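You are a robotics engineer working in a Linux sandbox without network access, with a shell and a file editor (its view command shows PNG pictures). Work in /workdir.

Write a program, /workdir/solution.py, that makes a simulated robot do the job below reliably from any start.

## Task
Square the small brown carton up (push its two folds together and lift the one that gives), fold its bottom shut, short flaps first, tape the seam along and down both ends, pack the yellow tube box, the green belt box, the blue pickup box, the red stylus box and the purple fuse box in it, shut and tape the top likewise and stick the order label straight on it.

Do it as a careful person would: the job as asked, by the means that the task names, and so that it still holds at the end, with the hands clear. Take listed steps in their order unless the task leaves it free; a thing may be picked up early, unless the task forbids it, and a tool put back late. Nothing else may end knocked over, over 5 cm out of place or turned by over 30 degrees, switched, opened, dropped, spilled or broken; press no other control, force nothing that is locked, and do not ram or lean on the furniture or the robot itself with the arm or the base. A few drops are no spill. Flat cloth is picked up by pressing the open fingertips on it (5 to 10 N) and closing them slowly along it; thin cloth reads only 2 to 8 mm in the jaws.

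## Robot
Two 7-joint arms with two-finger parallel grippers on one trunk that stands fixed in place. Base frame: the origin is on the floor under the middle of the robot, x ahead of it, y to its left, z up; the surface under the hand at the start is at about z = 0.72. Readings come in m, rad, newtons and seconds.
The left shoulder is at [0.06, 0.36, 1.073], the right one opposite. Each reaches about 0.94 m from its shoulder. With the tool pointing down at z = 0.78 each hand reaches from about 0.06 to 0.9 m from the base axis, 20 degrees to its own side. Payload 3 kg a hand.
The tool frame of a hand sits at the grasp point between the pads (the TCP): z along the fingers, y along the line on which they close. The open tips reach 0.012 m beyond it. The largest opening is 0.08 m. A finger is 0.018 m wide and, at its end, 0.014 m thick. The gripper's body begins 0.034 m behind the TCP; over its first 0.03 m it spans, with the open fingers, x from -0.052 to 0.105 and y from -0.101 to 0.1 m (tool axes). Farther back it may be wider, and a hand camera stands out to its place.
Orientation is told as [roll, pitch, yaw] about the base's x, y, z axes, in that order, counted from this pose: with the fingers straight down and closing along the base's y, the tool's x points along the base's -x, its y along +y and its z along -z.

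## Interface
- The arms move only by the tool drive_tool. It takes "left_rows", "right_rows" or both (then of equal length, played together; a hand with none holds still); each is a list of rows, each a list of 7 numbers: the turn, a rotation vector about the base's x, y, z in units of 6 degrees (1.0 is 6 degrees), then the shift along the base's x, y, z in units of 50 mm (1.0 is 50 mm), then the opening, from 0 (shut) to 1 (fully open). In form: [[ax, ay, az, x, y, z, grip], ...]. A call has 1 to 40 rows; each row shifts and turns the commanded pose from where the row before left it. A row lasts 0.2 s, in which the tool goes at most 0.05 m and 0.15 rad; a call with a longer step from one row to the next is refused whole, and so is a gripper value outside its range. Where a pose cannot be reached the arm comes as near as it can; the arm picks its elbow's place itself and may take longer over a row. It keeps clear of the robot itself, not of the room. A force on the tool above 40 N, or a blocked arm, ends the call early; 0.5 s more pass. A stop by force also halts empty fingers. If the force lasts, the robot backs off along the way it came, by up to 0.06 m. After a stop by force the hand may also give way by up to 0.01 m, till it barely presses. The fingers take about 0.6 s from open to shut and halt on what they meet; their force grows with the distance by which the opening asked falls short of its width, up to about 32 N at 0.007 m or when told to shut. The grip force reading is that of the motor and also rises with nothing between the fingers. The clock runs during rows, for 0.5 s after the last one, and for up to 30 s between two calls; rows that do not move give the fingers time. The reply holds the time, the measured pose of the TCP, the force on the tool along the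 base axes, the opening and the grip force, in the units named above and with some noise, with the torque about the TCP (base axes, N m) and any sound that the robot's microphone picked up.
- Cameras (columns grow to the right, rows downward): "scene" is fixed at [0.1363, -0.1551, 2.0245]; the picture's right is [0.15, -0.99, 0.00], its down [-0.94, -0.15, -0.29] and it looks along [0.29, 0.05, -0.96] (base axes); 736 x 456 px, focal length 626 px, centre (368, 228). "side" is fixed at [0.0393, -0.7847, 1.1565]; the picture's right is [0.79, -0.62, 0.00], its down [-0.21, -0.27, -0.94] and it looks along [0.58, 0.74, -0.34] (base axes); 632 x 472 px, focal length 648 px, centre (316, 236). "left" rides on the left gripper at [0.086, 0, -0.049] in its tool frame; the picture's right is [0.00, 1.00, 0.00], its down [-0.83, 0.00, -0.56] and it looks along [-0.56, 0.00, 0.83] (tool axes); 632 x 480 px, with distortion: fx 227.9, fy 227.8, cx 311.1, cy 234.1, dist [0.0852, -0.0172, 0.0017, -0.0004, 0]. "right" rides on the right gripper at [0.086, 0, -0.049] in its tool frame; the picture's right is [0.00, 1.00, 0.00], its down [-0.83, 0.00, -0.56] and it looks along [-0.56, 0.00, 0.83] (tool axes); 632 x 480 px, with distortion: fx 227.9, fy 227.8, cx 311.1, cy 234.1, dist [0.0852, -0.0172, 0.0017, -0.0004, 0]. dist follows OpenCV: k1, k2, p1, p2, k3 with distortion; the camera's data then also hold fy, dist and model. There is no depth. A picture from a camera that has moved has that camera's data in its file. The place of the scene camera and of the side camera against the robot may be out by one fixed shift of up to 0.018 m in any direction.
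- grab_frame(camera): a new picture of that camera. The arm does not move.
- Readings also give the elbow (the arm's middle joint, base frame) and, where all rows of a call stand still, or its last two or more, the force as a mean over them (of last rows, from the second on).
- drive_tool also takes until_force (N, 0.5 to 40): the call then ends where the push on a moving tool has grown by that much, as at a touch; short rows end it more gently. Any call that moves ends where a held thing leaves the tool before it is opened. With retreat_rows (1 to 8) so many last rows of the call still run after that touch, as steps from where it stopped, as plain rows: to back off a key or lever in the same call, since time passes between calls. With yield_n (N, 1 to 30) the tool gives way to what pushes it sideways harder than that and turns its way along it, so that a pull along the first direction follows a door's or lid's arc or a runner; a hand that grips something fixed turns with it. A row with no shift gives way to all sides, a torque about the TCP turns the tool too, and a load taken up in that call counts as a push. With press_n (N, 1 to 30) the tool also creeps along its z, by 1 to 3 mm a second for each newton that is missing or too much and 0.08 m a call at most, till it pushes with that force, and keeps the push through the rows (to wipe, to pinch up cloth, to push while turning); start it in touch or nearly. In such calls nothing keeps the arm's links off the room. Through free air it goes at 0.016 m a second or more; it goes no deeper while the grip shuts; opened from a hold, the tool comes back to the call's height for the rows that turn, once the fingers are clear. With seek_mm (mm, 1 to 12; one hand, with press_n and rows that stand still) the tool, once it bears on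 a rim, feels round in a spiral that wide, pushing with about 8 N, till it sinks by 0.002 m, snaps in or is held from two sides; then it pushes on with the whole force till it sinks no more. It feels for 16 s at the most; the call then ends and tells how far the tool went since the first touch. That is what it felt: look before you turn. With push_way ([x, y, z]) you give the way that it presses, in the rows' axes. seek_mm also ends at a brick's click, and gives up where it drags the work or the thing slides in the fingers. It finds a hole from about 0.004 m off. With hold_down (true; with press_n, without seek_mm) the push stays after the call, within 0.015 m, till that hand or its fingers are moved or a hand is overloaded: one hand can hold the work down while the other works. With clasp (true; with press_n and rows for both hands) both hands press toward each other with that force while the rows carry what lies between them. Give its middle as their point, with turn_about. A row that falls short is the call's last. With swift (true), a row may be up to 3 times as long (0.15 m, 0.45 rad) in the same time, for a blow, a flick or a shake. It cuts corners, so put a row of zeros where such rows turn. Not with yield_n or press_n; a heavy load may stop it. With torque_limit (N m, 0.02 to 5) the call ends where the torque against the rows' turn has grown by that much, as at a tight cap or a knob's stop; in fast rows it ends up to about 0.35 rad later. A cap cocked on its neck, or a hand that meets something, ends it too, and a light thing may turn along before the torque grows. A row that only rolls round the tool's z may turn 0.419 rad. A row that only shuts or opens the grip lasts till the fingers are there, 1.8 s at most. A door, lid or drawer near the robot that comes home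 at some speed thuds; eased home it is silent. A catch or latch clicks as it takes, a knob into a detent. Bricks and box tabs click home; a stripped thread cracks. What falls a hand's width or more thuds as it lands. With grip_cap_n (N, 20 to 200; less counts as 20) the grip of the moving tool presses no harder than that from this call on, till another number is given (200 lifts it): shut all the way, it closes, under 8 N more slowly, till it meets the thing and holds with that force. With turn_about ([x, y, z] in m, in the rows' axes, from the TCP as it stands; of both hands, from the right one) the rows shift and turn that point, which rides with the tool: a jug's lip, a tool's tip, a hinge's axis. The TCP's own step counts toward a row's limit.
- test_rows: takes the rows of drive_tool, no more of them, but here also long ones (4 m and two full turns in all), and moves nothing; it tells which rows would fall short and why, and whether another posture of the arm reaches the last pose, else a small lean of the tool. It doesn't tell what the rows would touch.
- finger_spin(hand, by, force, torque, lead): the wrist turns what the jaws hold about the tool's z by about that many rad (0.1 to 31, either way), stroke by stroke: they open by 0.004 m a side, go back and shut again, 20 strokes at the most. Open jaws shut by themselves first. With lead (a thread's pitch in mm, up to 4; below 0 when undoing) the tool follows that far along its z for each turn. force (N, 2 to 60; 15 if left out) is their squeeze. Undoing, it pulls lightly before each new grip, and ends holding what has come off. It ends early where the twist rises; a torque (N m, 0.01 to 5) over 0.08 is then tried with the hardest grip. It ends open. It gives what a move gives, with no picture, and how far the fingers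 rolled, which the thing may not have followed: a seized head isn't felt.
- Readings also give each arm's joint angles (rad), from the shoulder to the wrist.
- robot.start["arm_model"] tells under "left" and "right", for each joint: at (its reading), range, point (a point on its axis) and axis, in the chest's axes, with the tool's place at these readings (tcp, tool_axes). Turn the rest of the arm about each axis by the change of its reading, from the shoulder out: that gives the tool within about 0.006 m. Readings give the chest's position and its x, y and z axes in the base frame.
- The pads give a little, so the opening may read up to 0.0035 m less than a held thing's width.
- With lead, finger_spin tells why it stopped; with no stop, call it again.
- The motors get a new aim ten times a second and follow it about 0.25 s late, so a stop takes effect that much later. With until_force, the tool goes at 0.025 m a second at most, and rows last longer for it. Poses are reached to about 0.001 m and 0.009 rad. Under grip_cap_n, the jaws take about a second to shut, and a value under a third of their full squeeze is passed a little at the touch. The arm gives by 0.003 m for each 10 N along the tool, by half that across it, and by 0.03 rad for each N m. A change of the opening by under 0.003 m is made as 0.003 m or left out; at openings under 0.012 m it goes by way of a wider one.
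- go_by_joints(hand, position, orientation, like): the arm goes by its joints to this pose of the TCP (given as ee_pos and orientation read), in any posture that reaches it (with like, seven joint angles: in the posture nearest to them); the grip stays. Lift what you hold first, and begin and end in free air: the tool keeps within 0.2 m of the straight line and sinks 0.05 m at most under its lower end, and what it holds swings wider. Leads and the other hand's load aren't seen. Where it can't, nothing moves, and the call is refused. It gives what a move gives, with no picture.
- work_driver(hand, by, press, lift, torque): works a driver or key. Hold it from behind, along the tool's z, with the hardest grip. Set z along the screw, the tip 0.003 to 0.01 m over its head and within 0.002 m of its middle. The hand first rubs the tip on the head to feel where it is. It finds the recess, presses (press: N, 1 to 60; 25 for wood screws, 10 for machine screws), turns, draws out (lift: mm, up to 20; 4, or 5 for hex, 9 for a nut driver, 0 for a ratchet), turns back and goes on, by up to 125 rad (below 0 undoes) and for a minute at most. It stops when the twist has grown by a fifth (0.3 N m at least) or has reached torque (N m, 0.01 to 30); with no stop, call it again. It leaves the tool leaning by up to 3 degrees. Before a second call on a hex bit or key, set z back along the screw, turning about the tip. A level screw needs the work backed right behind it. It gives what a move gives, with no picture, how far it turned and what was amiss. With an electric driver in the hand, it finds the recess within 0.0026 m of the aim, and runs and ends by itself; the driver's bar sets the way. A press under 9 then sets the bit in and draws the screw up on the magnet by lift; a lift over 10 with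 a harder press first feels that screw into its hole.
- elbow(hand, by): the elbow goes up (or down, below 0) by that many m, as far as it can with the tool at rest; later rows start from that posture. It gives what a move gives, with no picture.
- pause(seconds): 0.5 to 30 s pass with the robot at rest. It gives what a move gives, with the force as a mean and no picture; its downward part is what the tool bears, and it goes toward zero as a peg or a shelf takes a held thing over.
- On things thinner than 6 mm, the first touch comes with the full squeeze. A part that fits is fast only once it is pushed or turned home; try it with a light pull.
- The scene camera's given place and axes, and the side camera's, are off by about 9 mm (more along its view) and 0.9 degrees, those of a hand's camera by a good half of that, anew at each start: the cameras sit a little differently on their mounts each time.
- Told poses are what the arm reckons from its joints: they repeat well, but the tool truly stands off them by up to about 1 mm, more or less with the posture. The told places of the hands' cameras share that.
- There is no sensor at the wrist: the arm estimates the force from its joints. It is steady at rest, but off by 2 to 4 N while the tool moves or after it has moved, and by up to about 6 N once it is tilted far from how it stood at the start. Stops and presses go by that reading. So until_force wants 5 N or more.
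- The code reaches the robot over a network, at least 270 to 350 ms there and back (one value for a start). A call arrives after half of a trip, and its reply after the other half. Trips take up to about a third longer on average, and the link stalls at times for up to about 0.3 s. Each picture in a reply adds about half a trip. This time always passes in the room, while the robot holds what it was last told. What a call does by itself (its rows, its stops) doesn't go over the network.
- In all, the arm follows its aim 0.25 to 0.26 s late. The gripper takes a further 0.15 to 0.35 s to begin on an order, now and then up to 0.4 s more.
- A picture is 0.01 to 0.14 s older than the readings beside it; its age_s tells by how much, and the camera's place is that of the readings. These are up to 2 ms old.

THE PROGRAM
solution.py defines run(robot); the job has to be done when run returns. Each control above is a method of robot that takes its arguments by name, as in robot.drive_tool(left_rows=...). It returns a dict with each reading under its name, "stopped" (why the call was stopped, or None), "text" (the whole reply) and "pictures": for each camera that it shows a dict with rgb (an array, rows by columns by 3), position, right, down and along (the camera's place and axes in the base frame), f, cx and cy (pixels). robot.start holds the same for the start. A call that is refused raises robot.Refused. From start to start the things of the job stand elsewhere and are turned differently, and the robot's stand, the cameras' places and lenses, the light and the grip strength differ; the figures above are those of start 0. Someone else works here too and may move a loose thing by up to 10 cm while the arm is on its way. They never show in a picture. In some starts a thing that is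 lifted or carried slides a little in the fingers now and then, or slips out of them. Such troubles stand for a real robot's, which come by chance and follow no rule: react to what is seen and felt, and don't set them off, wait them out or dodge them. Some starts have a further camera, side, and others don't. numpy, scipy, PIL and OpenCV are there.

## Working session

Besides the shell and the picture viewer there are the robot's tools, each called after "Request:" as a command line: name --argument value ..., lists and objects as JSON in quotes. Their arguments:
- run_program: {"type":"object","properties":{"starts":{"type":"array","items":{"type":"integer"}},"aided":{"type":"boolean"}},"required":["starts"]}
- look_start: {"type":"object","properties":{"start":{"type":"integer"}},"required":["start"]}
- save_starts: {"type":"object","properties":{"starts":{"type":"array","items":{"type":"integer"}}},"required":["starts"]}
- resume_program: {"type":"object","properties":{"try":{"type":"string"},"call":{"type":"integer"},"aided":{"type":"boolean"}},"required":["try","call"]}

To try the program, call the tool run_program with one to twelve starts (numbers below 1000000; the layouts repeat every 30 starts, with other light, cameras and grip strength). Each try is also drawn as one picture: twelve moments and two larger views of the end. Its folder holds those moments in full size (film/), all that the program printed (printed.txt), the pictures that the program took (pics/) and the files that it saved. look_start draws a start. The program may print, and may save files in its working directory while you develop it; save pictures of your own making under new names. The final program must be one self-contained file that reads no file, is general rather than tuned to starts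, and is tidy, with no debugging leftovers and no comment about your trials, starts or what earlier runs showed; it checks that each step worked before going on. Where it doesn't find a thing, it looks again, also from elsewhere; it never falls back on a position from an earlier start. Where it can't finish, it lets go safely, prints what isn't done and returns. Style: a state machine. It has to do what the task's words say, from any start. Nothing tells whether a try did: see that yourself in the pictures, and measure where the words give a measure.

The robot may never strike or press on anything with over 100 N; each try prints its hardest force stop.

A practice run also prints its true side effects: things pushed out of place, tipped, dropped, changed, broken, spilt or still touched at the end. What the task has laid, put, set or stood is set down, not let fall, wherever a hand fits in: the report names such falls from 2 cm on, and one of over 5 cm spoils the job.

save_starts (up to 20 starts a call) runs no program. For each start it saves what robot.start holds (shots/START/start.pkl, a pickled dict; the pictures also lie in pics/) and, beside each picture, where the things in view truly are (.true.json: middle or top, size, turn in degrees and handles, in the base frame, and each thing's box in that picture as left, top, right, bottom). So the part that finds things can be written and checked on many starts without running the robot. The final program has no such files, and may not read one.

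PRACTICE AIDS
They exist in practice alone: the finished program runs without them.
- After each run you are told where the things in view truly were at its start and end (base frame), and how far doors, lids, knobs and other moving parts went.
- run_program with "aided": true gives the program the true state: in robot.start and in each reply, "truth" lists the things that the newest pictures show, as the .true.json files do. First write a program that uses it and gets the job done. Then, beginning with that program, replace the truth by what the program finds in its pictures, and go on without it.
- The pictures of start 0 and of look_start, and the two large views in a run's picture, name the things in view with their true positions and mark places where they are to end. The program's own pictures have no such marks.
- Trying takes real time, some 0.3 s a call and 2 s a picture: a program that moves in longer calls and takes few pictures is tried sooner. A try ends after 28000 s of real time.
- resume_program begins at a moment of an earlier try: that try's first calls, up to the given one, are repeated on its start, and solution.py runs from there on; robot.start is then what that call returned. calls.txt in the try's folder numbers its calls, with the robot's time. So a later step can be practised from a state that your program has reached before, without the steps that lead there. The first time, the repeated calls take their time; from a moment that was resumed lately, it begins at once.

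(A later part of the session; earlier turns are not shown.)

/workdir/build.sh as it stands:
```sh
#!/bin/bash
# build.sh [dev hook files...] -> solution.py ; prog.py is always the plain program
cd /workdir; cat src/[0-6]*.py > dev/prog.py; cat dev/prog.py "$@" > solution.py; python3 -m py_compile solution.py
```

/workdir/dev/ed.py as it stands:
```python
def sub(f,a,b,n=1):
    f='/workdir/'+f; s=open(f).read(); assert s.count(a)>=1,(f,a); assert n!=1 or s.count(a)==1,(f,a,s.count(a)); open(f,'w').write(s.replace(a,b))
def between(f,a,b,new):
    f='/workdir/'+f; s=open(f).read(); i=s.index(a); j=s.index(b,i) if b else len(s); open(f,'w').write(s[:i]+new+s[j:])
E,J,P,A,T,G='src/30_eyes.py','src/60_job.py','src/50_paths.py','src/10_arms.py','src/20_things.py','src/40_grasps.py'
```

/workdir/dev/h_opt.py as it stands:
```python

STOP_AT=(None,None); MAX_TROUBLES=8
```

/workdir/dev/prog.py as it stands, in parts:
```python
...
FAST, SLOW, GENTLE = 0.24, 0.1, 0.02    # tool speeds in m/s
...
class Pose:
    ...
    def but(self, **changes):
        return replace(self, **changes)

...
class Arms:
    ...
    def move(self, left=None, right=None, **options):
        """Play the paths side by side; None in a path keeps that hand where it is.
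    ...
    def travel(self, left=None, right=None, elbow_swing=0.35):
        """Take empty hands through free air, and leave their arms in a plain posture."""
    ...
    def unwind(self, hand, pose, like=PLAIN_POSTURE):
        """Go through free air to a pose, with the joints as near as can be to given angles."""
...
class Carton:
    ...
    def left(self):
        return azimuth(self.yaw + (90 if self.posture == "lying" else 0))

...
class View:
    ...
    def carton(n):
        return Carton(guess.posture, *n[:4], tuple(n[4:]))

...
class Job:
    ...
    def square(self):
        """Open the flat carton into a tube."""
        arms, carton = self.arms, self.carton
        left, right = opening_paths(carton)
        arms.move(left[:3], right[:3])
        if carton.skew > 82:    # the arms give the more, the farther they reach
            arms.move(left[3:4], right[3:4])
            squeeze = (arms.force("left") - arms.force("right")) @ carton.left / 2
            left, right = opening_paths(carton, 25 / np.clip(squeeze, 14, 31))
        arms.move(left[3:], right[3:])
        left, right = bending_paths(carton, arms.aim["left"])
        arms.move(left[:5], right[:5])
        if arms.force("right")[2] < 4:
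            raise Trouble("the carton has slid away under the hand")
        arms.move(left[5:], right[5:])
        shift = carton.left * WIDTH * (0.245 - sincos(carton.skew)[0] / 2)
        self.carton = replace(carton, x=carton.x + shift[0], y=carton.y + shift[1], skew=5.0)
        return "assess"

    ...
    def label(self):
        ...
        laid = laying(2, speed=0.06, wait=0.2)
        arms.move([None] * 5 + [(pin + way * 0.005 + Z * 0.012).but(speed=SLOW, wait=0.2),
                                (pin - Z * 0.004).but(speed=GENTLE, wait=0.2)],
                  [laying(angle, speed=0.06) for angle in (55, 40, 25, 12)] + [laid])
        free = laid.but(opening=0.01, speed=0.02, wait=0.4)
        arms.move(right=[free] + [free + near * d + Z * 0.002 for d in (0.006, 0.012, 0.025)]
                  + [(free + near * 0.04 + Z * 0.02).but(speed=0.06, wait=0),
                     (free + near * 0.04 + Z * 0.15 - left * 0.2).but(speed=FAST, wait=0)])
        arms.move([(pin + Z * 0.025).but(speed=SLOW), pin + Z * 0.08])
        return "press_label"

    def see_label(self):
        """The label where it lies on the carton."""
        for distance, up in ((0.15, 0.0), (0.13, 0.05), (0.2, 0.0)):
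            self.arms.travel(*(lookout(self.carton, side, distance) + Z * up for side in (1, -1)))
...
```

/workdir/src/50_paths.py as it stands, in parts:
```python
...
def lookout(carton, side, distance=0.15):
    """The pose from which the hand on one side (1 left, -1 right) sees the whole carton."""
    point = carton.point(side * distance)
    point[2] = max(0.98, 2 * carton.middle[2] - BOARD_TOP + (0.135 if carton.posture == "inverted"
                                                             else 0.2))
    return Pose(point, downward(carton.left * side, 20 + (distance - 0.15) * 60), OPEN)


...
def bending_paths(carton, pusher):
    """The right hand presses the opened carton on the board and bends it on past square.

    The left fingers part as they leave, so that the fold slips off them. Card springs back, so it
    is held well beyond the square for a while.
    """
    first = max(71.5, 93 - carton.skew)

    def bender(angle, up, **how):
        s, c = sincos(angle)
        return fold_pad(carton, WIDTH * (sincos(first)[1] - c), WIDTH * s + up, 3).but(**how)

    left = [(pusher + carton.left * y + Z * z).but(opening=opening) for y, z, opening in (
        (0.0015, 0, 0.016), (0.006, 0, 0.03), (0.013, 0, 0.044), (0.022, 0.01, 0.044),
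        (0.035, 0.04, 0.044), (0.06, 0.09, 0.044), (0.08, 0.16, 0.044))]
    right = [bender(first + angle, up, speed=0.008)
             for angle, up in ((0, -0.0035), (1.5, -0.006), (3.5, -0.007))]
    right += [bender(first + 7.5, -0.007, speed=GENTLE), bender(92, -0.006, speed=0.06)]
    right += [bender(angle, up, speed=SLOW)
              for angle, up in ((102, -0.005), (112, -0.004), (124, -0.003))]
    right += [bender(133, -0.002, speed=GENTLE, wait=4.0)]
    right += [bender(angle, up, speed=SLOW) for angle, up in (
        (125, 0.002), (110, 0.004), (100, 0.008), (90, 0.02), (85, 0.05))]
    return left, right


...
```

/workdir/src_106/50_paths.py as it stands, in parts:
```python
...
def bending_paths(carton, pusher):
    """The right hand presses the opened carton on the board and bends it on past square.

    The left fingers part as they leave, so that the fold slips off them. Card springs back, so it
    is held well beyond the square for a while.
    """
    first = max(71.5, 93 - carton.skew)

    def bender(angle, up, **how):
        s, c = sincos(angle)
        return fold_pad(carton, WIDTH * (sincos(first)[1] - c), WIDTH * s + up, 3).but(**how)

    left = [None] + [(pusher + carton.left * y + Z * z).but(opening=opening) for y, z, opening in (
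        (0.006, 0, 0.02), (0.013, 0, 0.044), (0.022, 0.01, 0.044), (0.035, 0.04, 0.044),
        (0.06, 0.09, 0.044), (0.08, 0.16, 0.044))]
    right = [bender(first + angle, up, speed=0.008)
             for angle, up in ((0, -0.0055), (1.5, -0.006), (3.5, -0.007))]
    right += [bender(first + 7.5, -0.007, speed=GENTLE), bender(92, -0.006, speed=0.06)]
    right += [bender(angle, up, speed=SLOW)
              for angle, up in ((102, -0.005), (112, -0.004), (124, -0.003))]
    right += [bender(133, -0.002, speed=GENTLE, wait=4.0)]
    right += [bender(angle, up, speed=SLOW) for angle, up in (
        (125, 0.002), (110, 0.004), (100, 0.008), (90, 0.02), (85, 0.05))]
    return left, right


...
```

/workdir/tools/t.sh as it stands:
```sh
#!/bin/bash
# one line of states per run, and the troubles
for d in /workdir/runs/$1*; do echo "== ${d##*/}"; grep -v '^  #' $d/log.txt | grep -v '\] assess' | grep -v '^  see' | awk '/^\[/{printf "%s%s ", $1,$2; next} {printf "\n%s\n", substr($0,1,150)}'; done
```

```bash
cd /workdir; cat > /tmp/e3.py <<'E'
exec(open('/workdir/dev/ed.py').read())
sub(P,"((0, -0.0035), (1.5, -0.006), (3.5, -0.007))","((0, -0.0055), (1.5, -0.006), (3.5, -0.007))")
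sub(P,'''    left = [(pusher + carton.left * y + Z * z).but(opening=opening) for y, z, opening in (
        (0.0015, 0, 0.016), (0.006, 0, 0.03), (0.013, 0, 0.044), (0.022, 0.01, 0.044),
        (0.035, 0.04, 0.044), (0.06, 0.09, 0.044), (0.08, 0.16, 0.044))]
''','''    left = [None] + [(pusher + carton.left * y + Z * z).but(opening=opening) for y, z, opening in (
        (0.006, 0, 0.02), (0.013, 0, 0.044), (0.022, 0.01, 0.044), (0.035, 0.04, 0.044),
        (0.06, 0.09, 0.044), (0.08, 0.16, 0.044))]
''')
sub(J,'''        arms.move(left[:5], right[:5])
''','''        try:
            arms.move(left[:5], right[:5])
        except Trouble:     # the jolt of the fold dropping off the left fingers can stop the arms
            arms.move(left[:5], right[:5])
''')
E
python3 /tmp/e3.py; tools/t.sh 110_start7042;  tools/t.sh 110_start7068; tools/t.sh 110_start7043; grep -n "blocked" -B12 -A6 runs/110_start7042/log.txt | grep -v "  see" | cut -c1-200; grep -n "press_label" runs/110_start7042/joints.txt | cut -c1-200
```

```text
== 110_start7042
[0]survey [1]clear [3]square [5]stand [7]fold_short [9]fold_long [10]inspect_flaps [11]tape [12]inspect_tape [13]stow_gun [14]tip_over [15]set_upright [17]spread [19]pack [20]pack [21]pack [22]pack [23]pack [25]fold_short [27]fold_long [28]inspect_flaps [29]tape [30]inspect_tape [31]stow_gun [32]label [33]press_label 
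  TROUBLE stopped in row 6 (right hand): the arm was blocked; the commanded pose is now the measured one
[35]label [36]press_label [37]inspect_label 
END t=730 grip 26.6
== 110_start7068
[0]survey [1]clear [3]square 
  TROUBLE stopped in row 7 (left hand): the force on the tool passed its limit at 40 N (the readings are from after the stop); the commanded pose is n
[5]square [7]stand [9]fold_short [11]fold_long [12]inspect_flaps [13]tape [14]inspect_tape [15]stow_gun [16]tip_over [17]set_upright [19]spread [21]pack [22]pack [23]pack [24]pack 
  TROUBLE the red stylus box is not between the fingers
[26]pack 
  TROUBLE the fingers met something at the red stylus box
[28]pack 
  TROUBLE the fingers met something at the red stylus box
[30]pack [31]pack [32]pack [34]fold_short [36]fold_long [37]inspect_flaps [38]tape [39]inspect_tape [40]stow_gun [41]label 
  TROUBLE stopped in row 1 (right hand): the force on the tool passed its limit at 40 N (the readings are from after the stop); the commanded pose is 
[43]label [44]press_label [45]inspect_label 
END t=850 grip 36.6
== 110_start7043
[0]survey [1]square 
  TROUBLE stopped in row 9 (right hand): the force on the tool passed its limit at 40 N (the readings are from after the stop); the commanded pose is 
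[3]square 
  TROUBLE stopped in row 17 (right hand): the force on the tool passed its limit at 40 N (the readings are from after the stop); the commanded pose is
[5]square [7]stand [9]fold_short [11]fold_long [12]inspect_flaps [13]tape [14]inspect_tape [15]stow_gun [16]tip_over [17]set_upright [19]spread [21]pack 
  TROUBLE the yellow tube box is not between the fingers
[23]pack [24]pack [25]pack [26]pack [27]pack [28]pack [30]fold_short [32]fold_long [33]inspect_flaps [34]tape [35]inspect_tape [36]stow_gun [37]label [38]press_label [39]inspect_label 
END t=797 grip 24.6
403-  #244 ~ re[0.1,-0.1,-0.4][0.1,0.3,0.1] G0
404-  #245 t661 drive r[0.5902,-0.2589,0.8411]F[2,-3,-1]w0.0004  C[0.532,-0.059,0.775]y-159t90 btf90 bw93 ftf90 ltf90 lw87
405-  #245 ~ re[-0.2,-0.4,-0.1][0.1,0.0,-0.1] G26
406-  #246 t665 drive l[0.5436,0.1136,0.9044]F[0,2,-2]w0.0 r[0.4824,0.0349,0.9007]F[1,-2,-2]w0.0003  C[0.532,-0.059,0.775]y-159t90 bbf90 btf90 bw93 ftf90 ltf90 lw87 rtf90 rw87
407-  #246 ~ le[-0.2,0.8,-0.6][0.0,0.1,-0.0] re[0.4,0.0,-0.2][0.2,0.2,-0.2] G26
408-  #247 t670 drive l[0.5166,0.0497,0.8354]F[-3,5,11]w0.0 r[0.4583,0.0251,0.8445]F[2,-4,-7]w0.0003  C[0.532,-0.06,0.775]y-159t90 bbf90 btf90 bw93 ftf90 ltf90 lw87 rtf90 rw87
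409-  #247 ~ le[0.2,1.3,4.4][-0.0,0.1,0.0] re[0.0,-0.2,-1.3][0.1,0.5,-0.2] G26
410-  #248 t677 drive r[0.4949,-0.1751,0.9962]F[1,-1,-2]w0.0104  C[0.532,-0.06,0.775]y-159t90 bbf90 btf90 bw93 ftf90 lbf90 ltf90 lw87 rtf90
411-  #248 ~ re[-1.0,0.0,0.4][0.1,0.2,-0.1] G0
412-  #249 t679 drive l[0.5158,0.049,0.9148]F[0,2,-1]w0.0  C[0.532,-0.06,0.775]y-159t90 bbf90 btf90 bw93 ftf90 lbf90 ltf90 lw87 rtf90
413-  #249 ~ le[-0.6,0.6,-0.2][0.1,0.2,-0.1] G0
414-[33] press_label t=679 upright 0.504 0.005 y111.9 s-2 [90 90 90 90]
415:  #250 t685 drive l[0.4481,0.1453,1.0197]F[0,3,-3]w0.0799 r[0.5413,-0.1394,1.0029]F[2,0,-1]w0.0799 stopped in row 6 (right hand): the arm was blocked; the commanded pose is now the measured one C[
416:  TROUBLE stopped in row 6 (right hand): the arm was blocked; the commanded pose is now the measured one
417-  #251 t686 drive l[0.4481,0.1453,1.0197]F[0,3,-3]w0.0799  C[0.532,-0.06,0.775]y-159t90 btf90 bw93 ftf90 ltf90 rtf90 rw87
418-  #251 ~ le[0.0,0.0,0.0][0.0,0.0,0.0] G0
419-  #252 t687 drive r[0.5413,-0.1394,1.0029]F[2,0,-2]w0.0799  C[0.532,-0.06,0.775]y-159t90 btf90 bw93 ftf90 ltf90 rtf90 rw87
420-  #252 ~ re[0.0,0.0,0.0][0.0,0.0,0.0] G0
421-[34] assess t=687 upright 0.504 0.005 y111.9 s-2 [90 90 90 90]
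422-  #253 t688 drive l[0.4481,0.1453,1.0197]F[0,3,-3]w0.0799 r[0.5413,-0.1394,1.0029]F[2,0,-2]w0.0799  right hand out of reach, approached as far as the arm can: row 1 (row 1: joint 5, 6 at its end (
181:250 press_label [0.87, -0.38, -0.42, 2.68, 0.14, 0.56, -0.84] [-0.3, 0.32, 0.63, 1.9, -2.88, -0.59, 1.32] [0.06, 0.42, 1.39] [0.23, -0.36, 1.35]
182:251 press_label [0.87, -0.38, -0.42, 2.68, 0.14, 0.56, -0.84] [-0.3, 0.32, 0.63, 1.9, -2.88, -0.59, 1.32] [0.06, 0.42, 1.39] [0.23, -0.36, 1.35]
183:252 press_label [0.87, -0.38, -0.42, 2.68, 0.14, 0.56, -0.84] [-0.3, 0.32, 0.63, 1.9, -2.88, -0.59, 1.32] [0.06, 0.42, 1.39] [0.23, -0.36, 1.35]
191:264 press_label [0.88, -0.38, -0.44, 2.67, 0.15, 0.56, -0.87] [0.16, 0.06, 0.17, 2.14, 0.42, 0.99, -1.85] [0.06, 0.42, 1.39] [0.16, -0.33, 1.38]
192:265 press_label [0.84, -0.37, -0.39, 2.67, 0.17, 0.57, -0.88] [0.16, 0.06, 0.17, 2.14, 0.41, 0.99, -1.85] [0.05, 0.41, 1.4] [0.16, -0.33, 1.38]
193:268 press_label [0.84, -0.37, -0.39, 2.67, 0.17, 0.57, -0.88] [0.04, 0.13, 0.08, 2.05, 0.48, 1.14, -2.07] [0.05, 0.41, 1.4] [0.18, -0.35, 1.38]
194:269 press_label [0.85, 0.24, -0.26, 2.21, 0.1, 0.7, -0.67] [0.04, 0.13, 0.08, 2.05, 0.47, 1.14, -2.07] [0.18, 0.26, 1.36] [0.18, -0.35, 1.38]
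195:270 press_label [0.85, 0.21, -0.26, 2.2, 0.08, 0.74, -0.66] [0.04, 0.13, 0.08, 2.05, 0.47, 1.14, -2.07] [0.17, 0.27, 1.37] [0.18, -0.35, 1.38]
```

```bash
cd /workdir; grep -E "^(24[0-9]|25[0-9]) " runs/110_start7042/joints.txt | cut -c1-150; echo; for r in runs/110_*; do grep " label " $r/joints.txt | tail -1 | cut -d']' -f2; done; echo; grep -n "^\[41\]" -A16 runs/110_start7068/log.txt | grep -v " ~ " | cut -c1-260;  grep " label " runs/110_start7068/joints.txt | head -8 | cut -c1-150; grep -n "^\[24\]" -A95 runs/110_start7068/log.txt | grep -v " ~ " | cut -c1-190 | sed 's/ C\[.*//'
```

```text
241 label [0.81, -0.38, -0.36, 2.68, 0.19, 0.57, -0.88] [0.22, -0.03, -0.0, 2.39, -0.0, 0.78, -1.36] [0.05, 0.41, 1.4] [0.13, -0.34, 1.39]
243 label [0.96, 0.3, -0.78, 2.11, 0.89, 1.18, -2.31] [0.21, -0.03, -0.0, 2.39, -0.0, 0.78, -1.36] [0.19, 0.27, 1.36] [0.13, -0.35, 1.39]
244 label [0.96, 0.3, -0.78, 2.11, 0.89, 1.18, -2.31] [-0.52, 0.51, 0.62, 2.29, -2.45, 0.38, 0.75] [0.19, 0.27, 1.36] [0.27, -0.42, 1.32]
245 label [0.96, 0.3, -0.78, 2.11, 0.89, 1.18, -2.31] [-0.51, 0.44, 0.61, 2.29, -2.38, 0.32, 0.71] [0.19, 0.27, 1.36] [0.26, -0.41, 1.33]
246 label [0.97, 0.37, -0.69, 2.15, 1.01, 1.07, -2.35] [-0.13, 0.41, 0.85, 2.27, -1.89, 0.44, 0.38] [0.2, 0.25, 1.34] [0.24, -0.32, 1.34]
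247 label [1.02, 0.52, -0.57, 2.14, 1.21, 0.97, -2.4] [-0.09, 0.52, 0.82, 2.31, -2.1, 0.53, 0.56] [0.21, 0.2, 1.31] [0.27, -0.32, 1.32]
248 label [1.02, 0.52, -0.57, 2.13, 1.22, 0.97, -2.4] [0.02, -0.08, 0.27, 2.37, -2.66, -0.18, 1.03] [0.21, 0.2, 1.31] [0.11, -0.34, 1.39]
249 label [1.05, 0.32, -0.62, 2.17, 1.03, 0.99, -2.24] [0.04, -0.08, 0.24, 2.37, -2.66, -0.17, 1.03] [0.18, 0.24, 1.35] [0.11, -0.34, 1.4]
250 press_label [0.87, -0.38, -0.42, 2.68, 0.14, 0.56, -0.84] [-0.3, 0.32, 0.63, 1.9, -2.88, -0.59, 1.32] [0.06, 0.42, 1.39] [0.23, -0.36, 1.35]
251 press_label [0.87, -0.38, -0.42, 2.68, 0.14, 0.56, -0.84] [-0.3, 0.32, 0.63, 1.9, -2.88, -0.59, 1.32] [0.06, 0.42, 1.39] [0.23, -0.36, 1.35]
252 press_label [0.87, -0.38, -0.42, 2.68, 0.14, 0.56, -0.84] [-0.3, 0.32, 0.63, 1.9, -2.88, -0.59, 1.32] [0.06, 0.42, 1.39] [0.23, -0.36, 1.35]
253 assess [0.87, -0.38, -0.42, 2.68, 0.14, 0.56, -0.84] [-0.3, 0.32, 0.63, 1.9, -2.88, -0.59, 1.32] [0.06, 0.42, 1.39] [0.23, -0.36, 1.35]
254 assess [0.87, -0.38, -0.42, 2.68, 0.14, 0.56, -0.84] [-0.3, 0.32, 0.63, 1.9, -2.88, -0.59, 1.32] [0.06, 0.42, 1.39] [0.23, -0.36, 1.35]
255 assess [0.87, -0.38, -0.42, 2.68, 0.14, 0.56, -0.83] [-1.04, 0.46, 1.46, 2.14, -0.13, 0.95, -1.47] [0.05, 0.42, 1.39] [0.2, -0.45, 1.35]
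258 label [0.87, -0.38, -0.42, 2.68, 0.14, 0.56, -0.83] [-1.52, 0.18, 1.73, 2.38, -0.24, 0.8, -1.18] [0.05, 0.42, 1.39] [0.14, -0.4, 1.39]
259 label [0.87, -0.38, -0.42, 2.68, 0.14, 0.56, -0.83] [0.59, -0.03, -0.37, 2.39, -0.02, 0.78, -1.34] [0.05, 0.42, 1.39] [0.13, -0.35, 1.39]

 [2.35, 0.26, -2.01, 2.59, -1.0, 0.02, -0.17
 [0.67, -0.13, -0.39, 2.56, -1.56, 0.1, 0.04
 [0.91, -0.1, -0.6, 2.4, -2.55, -0.17, 0.79
 [0.22, 0.18, -0.03, 2.24, 0.01, 0.73, 0.18
 [0.92, -0.3, -0.76, 2.59, -2.5, -0.19, 0.47
 [0.95, -0.3, -0.78, 2.59, -2.47, -0.18, 0.44
 [0.07, -0.13, 0.14, 2.53, -1.96, -0.13, 0.28
 [0.93, -0.11, -0.55, 2.38, -2.85, -0.18, 1.14
 [1.52, -0.01, -0.96, 2.48, 1.67, -0.34, -2.83
 [-0.89, -0.23, 1.07, 2.44, -2.12, -0.2, 0.66
 [0.69, -0.1, -0.24, 2.62, 1.39, -0.28, -2.64
 [0.59, -0.25, -0.84, 2.7, -1.85, -0.3, -0.41

523:[41] label t=757 upright 0.459 -0.120 y118.9 s-2 [90 90 90 90]
524-  #316 t760 drive r[0.488,-0.4084,0.971]F[0,-1,0]w0.08  C[0.494,-0.178,0.775]y-151t90 btf90 bw93 ftf90 ltf90 lw87 rtf90
526-  see find_label [1.0] 0s [572.8, -409.5, 805.0]
527-  #318 t763 drive l[0.5027,0.039,0.955]F[-1,0,-1]w0.0  C[0.494,-0.178,0.775]y-151t90 btf90 bw93 ftf90 lbf90 ltf90 lw87
529-  #319 t768 drive r[0.532,-0.4091,0.8148]F[0,-2,0]w0.032  C[0.494,-0.178,0.775]y-151t90 btf90 bw93 ftf90 ltf90 lw87
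531-  #320 t771 drive r[0.5347,-0.409,0.8283]F[2,-2,3]w0.0004 stopped in row 1 (right hand): the force on the tool passed its limit at 40 N (the readings are from after the stop); the commanded pose is now the measured one C[0.494,-0.178,0.775]y-151t90 btf90 b
532-  TROUBLE stopped in row 1 (right hand): the force on the tool passed its limit at 40 N (the readings are from after the stop); the commanded pose is now the measured one
533-  #321 t773 drive l[0.5116,0.0657,1.0602]F[0,-1,0]w0.01  C[0.494,-0.178,0.775]y-151t90 btf90 fbf90 ftf90 ltf90 rtf90
535-  #322 t777 drive r[0.5016,-0.4102,1.0609]F[1,0,-1]w0.01  C[0.494,-0.178,0.775]y-151t90 btf90 bw93 ftf90 ltf90 lw87 rtf90
537-[42] assess t=777 upright 0.459 -0.120 y118.9 s-2 [90 90 90 90]
538-  #323 t779 drive l[0.386,0.0113,1.0207]F[-1,0,0]w0.08 r[0.5314,-0.2509,1.0198]F[-1,-2,0]w0.0796  C[0.494,-0.178,0.775]y-151t90 btf90 bw93 ftf90 ltf90 lw87 rtf90 rw87
316 label [0.65, -0.27, 0.16, 2.62, 0.29, 0.47, -0.49] [0.2, -0.21, -0.32, 2.58, -0.1, 0.76, -1.62] [0.05, 0.35, 1.4] [0.08, -0.38, 1.4]
318 label [0.7, 0.15, -0.2, 2.25, 0.89, 0.85, -2.03] [0.2, -0.21, -0.32, 2.58, -0.09, 0.76, -1.62] [0.17, 0.29, 1.37] [0.08, -0.38, 1.4]
319 label [0.7, 0.15, -0.2, 2.25, 0.89, 0.85, -2.03] [1.44, -1.19, -1.96, 2.55, -2.47, 0.68, -0.22] [0.17, 0.29, 1.37] [0.1, -0.67, 1.16]
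320 label [0.7, 0.15, -0.2, 2.25, 0.89, 0.85, -2.03] [1.43, -1.18, -1.93, 2.56, -2.46, 0.68, -0.22] [0.17, 0.29, 1.37] [0.09, -0.67, 1.17]
321 label [0.65, -0.03, -0.23, 2.19, 0.71, 1.04, -1.86] [1.43, -1.17, -1.92, 2.56, -2.45, 0.67, -0.23] [0.13, 0.33, 1.39] [0.09, -0.67, 1.17]
322 label [0.65, -0.03, -0.23, 2.19, 0.71, 1.04, -1.86] [0.9, -1.02, -1.13, 2.74, -1.5, 0.66, -0.72] [0.13, 0.33, 1.39] [-0.04, -0.6, 1.27]
327 label [0.61, -0.27, 0.22, 2.62, 0.31, 0.47, -0.5] [-1.99, 0.62, 1.87, 2.53, -0.74, 0.97, -1.13] [0.04, 0.35, 1.4] [0.07, -0.54, 1.34]
328 label [0.61, -0.27, 0.22, 2.62, 0.31, 0.47, -0.5] [0.59, -0.26, -0.72, 2.57, -0.24, 0.78, -1.51] [0.04, 0.35, 1.4] [0.07, -0.42, 1.39]
269:[24] pack t=418 upright 0.456 -0.120 y117.4 s-4 [  2   0 -85 -82]
270-  #162 t424 drive l[0.7248,0.0755,0.8414]F[0,-1,1]w0.0536 
272-  see find_box [0.72, 1.0] 0s ('red st', [71.9, 8.2, 73.3], 'yaw-35', 'tilt0', 'h0.026', [0.1, 0.8, 0.0], -126.0, 0)
273-  #164 t426 drive l[0.7228,0.0781,0.7808]F[0,-2,1]w0.0536 
275-  #165 t428 drive l[0.7225,0.079,0.751]F[1,0,1]w0.0536 
277-  #166 t432 drive l[0.7224,0.079,0.751]F[0,0,1]w0.0 
279-  TROUBLE the red stylus box is not between the fingers
280-  #167 t435 drive l[0.7226,0.0788,1.0603]F[-1,-1,-1]w0.01 
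282-  #168 t436 drive r[0.574,-0.3409,1.0199]F[0,0,-1]w0.0796 
284-[25] assess t=436 upright 0.456 -0.120 y117.4 s-4 [  2   0 -85 -82]
285-  #169 t439 drive l[0.3877,0.0132,1.0204]F[1,1,-1]w0.08 r[0.5251,-0.2536,1.0198]F[0,-2,-2]w0.0796 
287-  #170 t441 go_by l[0.3876,0.013,1.0201]F[0,0,0]w0.08 
288-  see find_carton [0.71] 1s ('upright', 'upright', [-0.9, -1.8], [0.0, 0.7], [3, 0, -86, -82], [1, 0, -84, -82])
289-[26] pack t=441 upright 0.457 -0.121 y118.0 s-2 [  3   0 -86 -82]
290-  #173 t445 drive r[0.574,-0.3413,1.0206]F[0,0,0]w0.0796 
292-  #174 t448 drive l[0.5001,-0.0976,0.9773]F[0,0,1]w0.08 
294-  #175 t450 go_by l[0.5005,-0.0971,0.9784]F[0,0,-2]w0.08 
295-  see shows_inside [] 0s False
296-  #177 t454 drive l[0.4798,-0.1646,0.9783]F[0,0,1]w0.08 
298-  see shows_inside [] 0s False
299-  #179 t457 drive l[0.4501,0.0594,1.03]F[0,-1,-1]w0.08 
301-  #181 t459 drive l[0.4509,0.14,1.0295]F[0,0,1]w0.08 
303-  see find_box [0.64, 1.0] 0s ('red st', [81.4, 7.5, 73.3], 'yaw146', 'tilt0', 'h0.026', [0.4, -1.3, 0.0], -123.0, 0)
304-  see find_box [0.9, 0.97] 1s ('purple', [40.2, 25.9, 73.1], 'yaw90', 'tilt0', 'h0.022', [1.2, -1.3, 0.0], -90.0, 0)
305-  #184 t467 drive l[0.8018,0.0873,0.8357]F[1,0,0]w0.048 
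307-  see find_box [1.0] 0s ('red st', [81.5, 7.6, 73.3], 'yaw148', 'tilt0', 'h0.026', [1.2, -0.0, 0.0], -123.0, 0)
308-  #187 t470 drive l[0.811,0.0832,0.7754]F[0,-1,0]w0.048 
310-  #188 t472 drive l[0.8154,0.0814,0.7592]F[0,1,1]w0.048 stopped in row 8 (left hand): the force on the tool changed by as much as was asked; the commanded pose now lies on the row's line
312-  TROUBLE the fingers met something at the red stylus box
313-  #189 t476 drive l[0.8141,0.0815,1.0588]F[1,0,0]w0.058 
315-  #190 t478 drive r[0.5745,-0.3409,1.0202]F[-1,0,-2]w0.0796 
317-[27] assess t=478 upright 0.457 -0.121 y118.0 s-2 [  3   0 -86 -82]
318-  #191 t481 drive l[0.3854,0.0119,1.0194]F[0,-1,0]w0.08 r[0.5271,-0.2526,1.0198]F[0,-1,-1]w0.0796 
320-  see find_carton [0.7] 1s ('upright', 'upright', [-1.1, -1.6], [-0.1, 0.6], [3, -1, -86, -82], [1, 0, -84, -82])
321-[28] pack t=481 upright 0.456 -0.120 y117.9 s-2 [  3  -1 -86 -82]
322-  #194 t484 drive r[0.5733,-0.3412,1.0206]F[0,-1,-1]w0.0796 
324-  #195 t488 drive l[0.5017,-0.0967,0.9789]F[0,0,0]w0.08 
326-  see shows_inside [] 0s False
327-  #197 t491 drive l[0.4798,-0.1648,0.9769]F[1,0,0]w0.08 
329-  #198 t492 go_by l[0.4802,-0.1641,0.9781]F[0,-1,-1]w0.08 
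330-  see shows_inside [] 0s False
331-  #200 t496 drive l[0.4488,0.06,1.0105]F[0,-1,0]w0.08 
333-  #202 t497 drive l[0.4507,0.1397,1.0098]F[0,0,0]w0.08 
335-  see find_box [0.65, 1.0] 1s ('red st', [81.4, 7.5, 73.3], 'yaw-33', 'tilt0', 'h0.026', [-0.0, -0.6, 0.0], -123.0, 0)
336-  see find_box [0.9] 0s ('purple', [40.2, 26.0, 73.1], 'yaw89', 'tilt0', 'h0.022', [1.4, -0.1, 0.0], -90.0, 0)
337-  #205 t504 drive l[0.7998,0.0854,0.8347]F[1,-2,0]w0.048 
339-  see find_box [0.99] 0s ('red st', [81.5, 7.6, 73.3], 'yaw-31', 'tilt0', 'h0.026', [1.4, 0.2, 0.0], -123.0, 0)
340-  #208 t507 drive l[0.8081,0.0797,0.7759]F[0,0,1]w0.048 
342-  #209 t510 drive l[0.8142,0.0777,0.757]F[1,0,0]w0.048 stopped in row 8 (left hand): the force on the tool changed by as much as was asked; the commanded pose now lies on the row's line,
344-  TROUBLE the fingers met something at the red stylus box
345-  #210 t513 drive l[0.8145,0.0778,1.0608]F[0,1,0]w0.058 
347-  #211 t514 drive r[0.5737,-0.3414,1.0201]F[0,-1,-1]w0.0796 
349-[29] assess t=514 upright 0.456 -0.120 y117.9 s-2 [  3  -1 -86 -82]
350-  #212 t518 drive l[0.3861,0.0109,1.0203]F[0,-1,-1]w0.08 r[0.5266,-0.2521,1.0203]F[-2,0,-1]w0.0796 
352-  #213 t520 go_by l[0.3863,0.0122,1.0201]F[0,-1,-1]w0.08 
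353-  see find_carton [0.71] 1s ('upright', 'upright', [-1.1, -1.5], [0.0, 0.6], [4, 0, -86, -82], [1, 0, -84, -82])
354-[30] pack t=520 upright 0.456 -0.120 y118.0 s-2 [  4   0 -86 -82]
355-  #216 t524 drive r[0.574,-0.3408,1.0205]F[-1,0,-1]w0.0796 
357-  #217 t527 drive l[0.5003,-0.0968,0.9777]F[0,-1,0]w0.08 
359-  #218 t529 go_by l[0.5002,-0.0967,0.9779]F[1,0,-1]w0.08 
360-  see shows_inside [] 0s False
361-  #220 t532 drive l[0.4812,-0.1646,0.9777]F[1,1,1]w0.08 
363-  see shows_inside [] 0s False
364-  #222 t535 drive l[0.4491,0.059,0.9893]F[-1,-2,0]w0.08 
```

```bash
cd /workdir; cat > /tmp/e4.py <<'E'
exec(open('/workdir/dev/ed.py').read())
sub(J,'''        arms.move([(pin + Z * 0.025).but(speed=SLOW), pin + Z * 0.08])
        return "press_label"
''','''        arms.move([(pin + Z * 0.025).but(speed=SLOW), pin + Z * 0.08])
        arms.travel(lookout(carton, 1))
        with suppress(OutOfReach):      # on a straight way the right wrist would reach its stops
            arms.unwind("right", lookout(carton, -1))
        return "press_label"
''')
E
python3 /tmp/e4.py; ./build.sh dev/h_log.py dev/h_cmp.py dev/h_opt.py; ls runs/110_start7042 runs/110_start7042/film | head -40; cat dev/v_tape.py | head -30; for r in 7049 7039 7021; do grep -n "held thing" -B3 -A14 runs/110_start$r/log.txt | grep -v " ~ " | cut -c1-170 | sed 's/ C\[.*//' | head -14; done
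```

```text
runs/110_start7042:
calls.txt
film
film.png
grabs.pkl
joints.txt
log.txt
pics
printed.txt
solution.py
states.pkl

runs/110_start7042/film:
00_0s.png
01_39s.png
02_70s.png
03_102s.png
04_139s.png
05_178s.png
06_248s.png
07_313s.png
08_396s.png
09_494s.png
10_610s.png
11_731s.png
exec(open('/workdir/dev/vis.py').read())
def unrolled(c,lefts):
    s=np.arange(-0.19,0.1901,0.001); n=np.clip(s,-0.1035,0.1035); up=np.where(np.abs(s)>0.1035,0.1035-np.abs(s),0)+0.002
    along=azimuth(c.yaw-c.skew)
    return c.point()+n[:,None,None]*c.near+up[:,None,None]*Z+lefts[:,None]*along, s
ims=[]
for d in runs(*sys.argv[1:]):
    try: G=groups(d)
    except Exception: continue
    e,board=eyes_of(d)
    for gs in G:
        if gs[0]['state']!='inspect_tape': continue
        V=look(e,gs); c=e.find_carton(V,unflat(gs[0]["carton"]),board); c.flaps=(90,)*4; P,s=unrolled(c,np.arange(-0.06,0.0601,0.001)); cols=[]
        for v,g in zip(V,gs):
            px=v.project(P).astype(np.float32); im=cv2.remap(cv2.imread(g['path']),px,None,cv2.INTER_LINEAR); ch=(sample(v.yellow,px)+sample(v.warm,px)); ch=np.clip((ch-np.median(ch[100:220,:25]))*250+80,0,255).astype(np.uint8)
            cols.append(np.hstack([np.clip(im*1.9,0,255).astype(np.uint8)]))
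        o=np.where((s<0)[:,None,None],cols[0],cols[1]).copy(); cv2.putText(o,d.split('/')[-1].replace('start','')+':'+gs[0]['path'][-12:-9],(2,160),0,0.45,(0,255,0)); ims.append(o)
print(len(ims)); mont(ims,"/workdir/v/a.png",8,1.7)
117-  #71 t213 drive r[0.6276,-0.3803,0.7704]F[-1,-1,3]w0.0224 
119:  #72 t215 drive r[0.6284,-0.38,0.8204]F[0,0,-1]w0.0 stopped in row 4 (right hand): the held thing left the tool; the commanded pose is now the measured one
120:  TROUBLE stopped in row 4 (right hand): the held thing left the tool; the commanded pose is now the measured one
121-  #73 t218 drive l[0.4743,-0.0229,1.067]F[0,2,-2]w0.0099 
123-  #74 t221 drive r[0.6278,-0.3803,1.0597]F[0,0,-2]w0.0099 
125-[12] assess t=221 inverted 0.541 -0.009 y98.4 s2 [90 90 90 90]
126-  #75 t225 drive l[0.5189,0.1383,1.089]F[-1,0,1]w0.0799 r[0.5631,-0.1566,1.0891]F[-1,-1,0]w0.0799 
128-  see find_carton [0.7] 1s ('inverted', 'inverted', [-0.6, 0.6], [-0.8, -0.5], [81, 90, 56, 54], [89, 89, 53, 53])
129-[13] pin t=225 inverted 0.541 -0.007 y98.2 s2 [81 90 56 54]
130-  #78 t228 drive r[0.5838,-0.3038,1.0878]F[0,-1,2]w0.0799 
132-  #79 t235 drive l[0.4708,-0.0174,0.9003]F[-5,0,16]w0.0479 
134-[14] inspect_flaps t=235 inverted 0.541 -0.007 y98.2 s2 [90 90 90 90]
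125-  #77 t225 drive r[0.5378,-0.3698,0.7702]F[1,-4,3]w0.0223 
127:  #78 t228 drive r[0.5413,-0.3694,0.8814]F[0,-2,0]w0.0 stopped in row 8 (right hand): the held thing left the tool; the commanded pose is now the measured one
128:  TROUBLE stopped in row 8 (right hand): the held thing left the tool; the commanded pose is now the measured one
129-  #79 t231 drive l[0.4192,0.0022,1.0665]F[-2,-1,-2]w0.0101 
131-  #80 t234 drive r[0.5127,-0.3682,1.0598]F[1,-2,0]w0.0101 
133-[14] assess t=234 inverted 0.479 0.036 y112.8 s2 [90 90 90 90]
134-  #81 t238 drive l[0.4205,0.1745,1.0883]F[1,0,-2]w0.0799 r[0.5383,-0.1026,1.0873]F[1,-1,-3]w0.0799 
136-  #82 t240 go_by l[0.421,0.174,1.0885]F[1,-1,-2]w0.0799 
137-  #83 t242 go_by r[0.5375,-0.1029,1.0879]F[1,-2,0]w0.0799 
138-  see find_carton [0.72] 1s ('inverted', 'inverted', [0.7, -1.8], [1.0, 0.9], [86, 90, 58, 56], [89, 89, 53, 53])
139-[15] pin t=242 inverted 0.480 0.036 y114.0 s4 [86 90 58 56]
140-  #86 t247 drive r[0.6023,-0.2363,1.0875]F[1,-1,0]w0.0799 
142-  #87 t254 drive l[0.4163,0.0056,0.8997]F[2,1,15]w0.0475 
--
78-  #47 t146 drive r[0.6862,-0.3204,0.7713]F[2,1,2]w0.0221 
80:  #48 t148 drive r[0.6869,-0.3186,0.8632]F[2,-1,-1]w0.0 stopped in row 7 (right hand): the held thing left the tool; the commanded pose is now the measured one
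81:  TROUBLE stopped in row 7 (right hand): the held thing left the tool; the commanded pose is now the measured one
82-  #49 t152 drive l[0.5324,0.0305,1.0671]F[0,0,0]w0.0099 
84-  #50 t155 drive r[0.6595,-0.3179,1.0595]F[2,-1,-4]w0.0099 
86-[10] assess t=155 inverted 0.601 0.030 y87.3 s2 [90 90 90 90]
87-  #51 t158 drive l[0.6086,0.1791,1.0874]F[0,0,1]w0.0799 r[0.5944,-0.1201,1.088]F[-1,-1,3]w0.0799 
89-  #52 t162 go_by r[0.5948,-0.1194,1.0881]F[1,1,-1]w0.0799 
90-  see find_carton [0.72] 1s ('inverted', 'inverted', [0.0, 1.4], [-1.0, -0.6], [90, 90, 55, 53], [89, 89, 53, 53])
91-[11] pin t=162 inverted 0.601 0.029 y87.0 s2 [90 90 55 53]
92-  #55 t165 drive r[0.5841,-0.2704,1.0881]F[2,1,0]w0.0799 
94-  #56 t172 drive l[0.5295,0.0319,0.9]F[0,1,13]w0.0475 
```

```bash
cd /workdir; export OMP_NUM_THREADS=1; timeout 500 python3 dev/v_tape.py 110
```

```text
24
```

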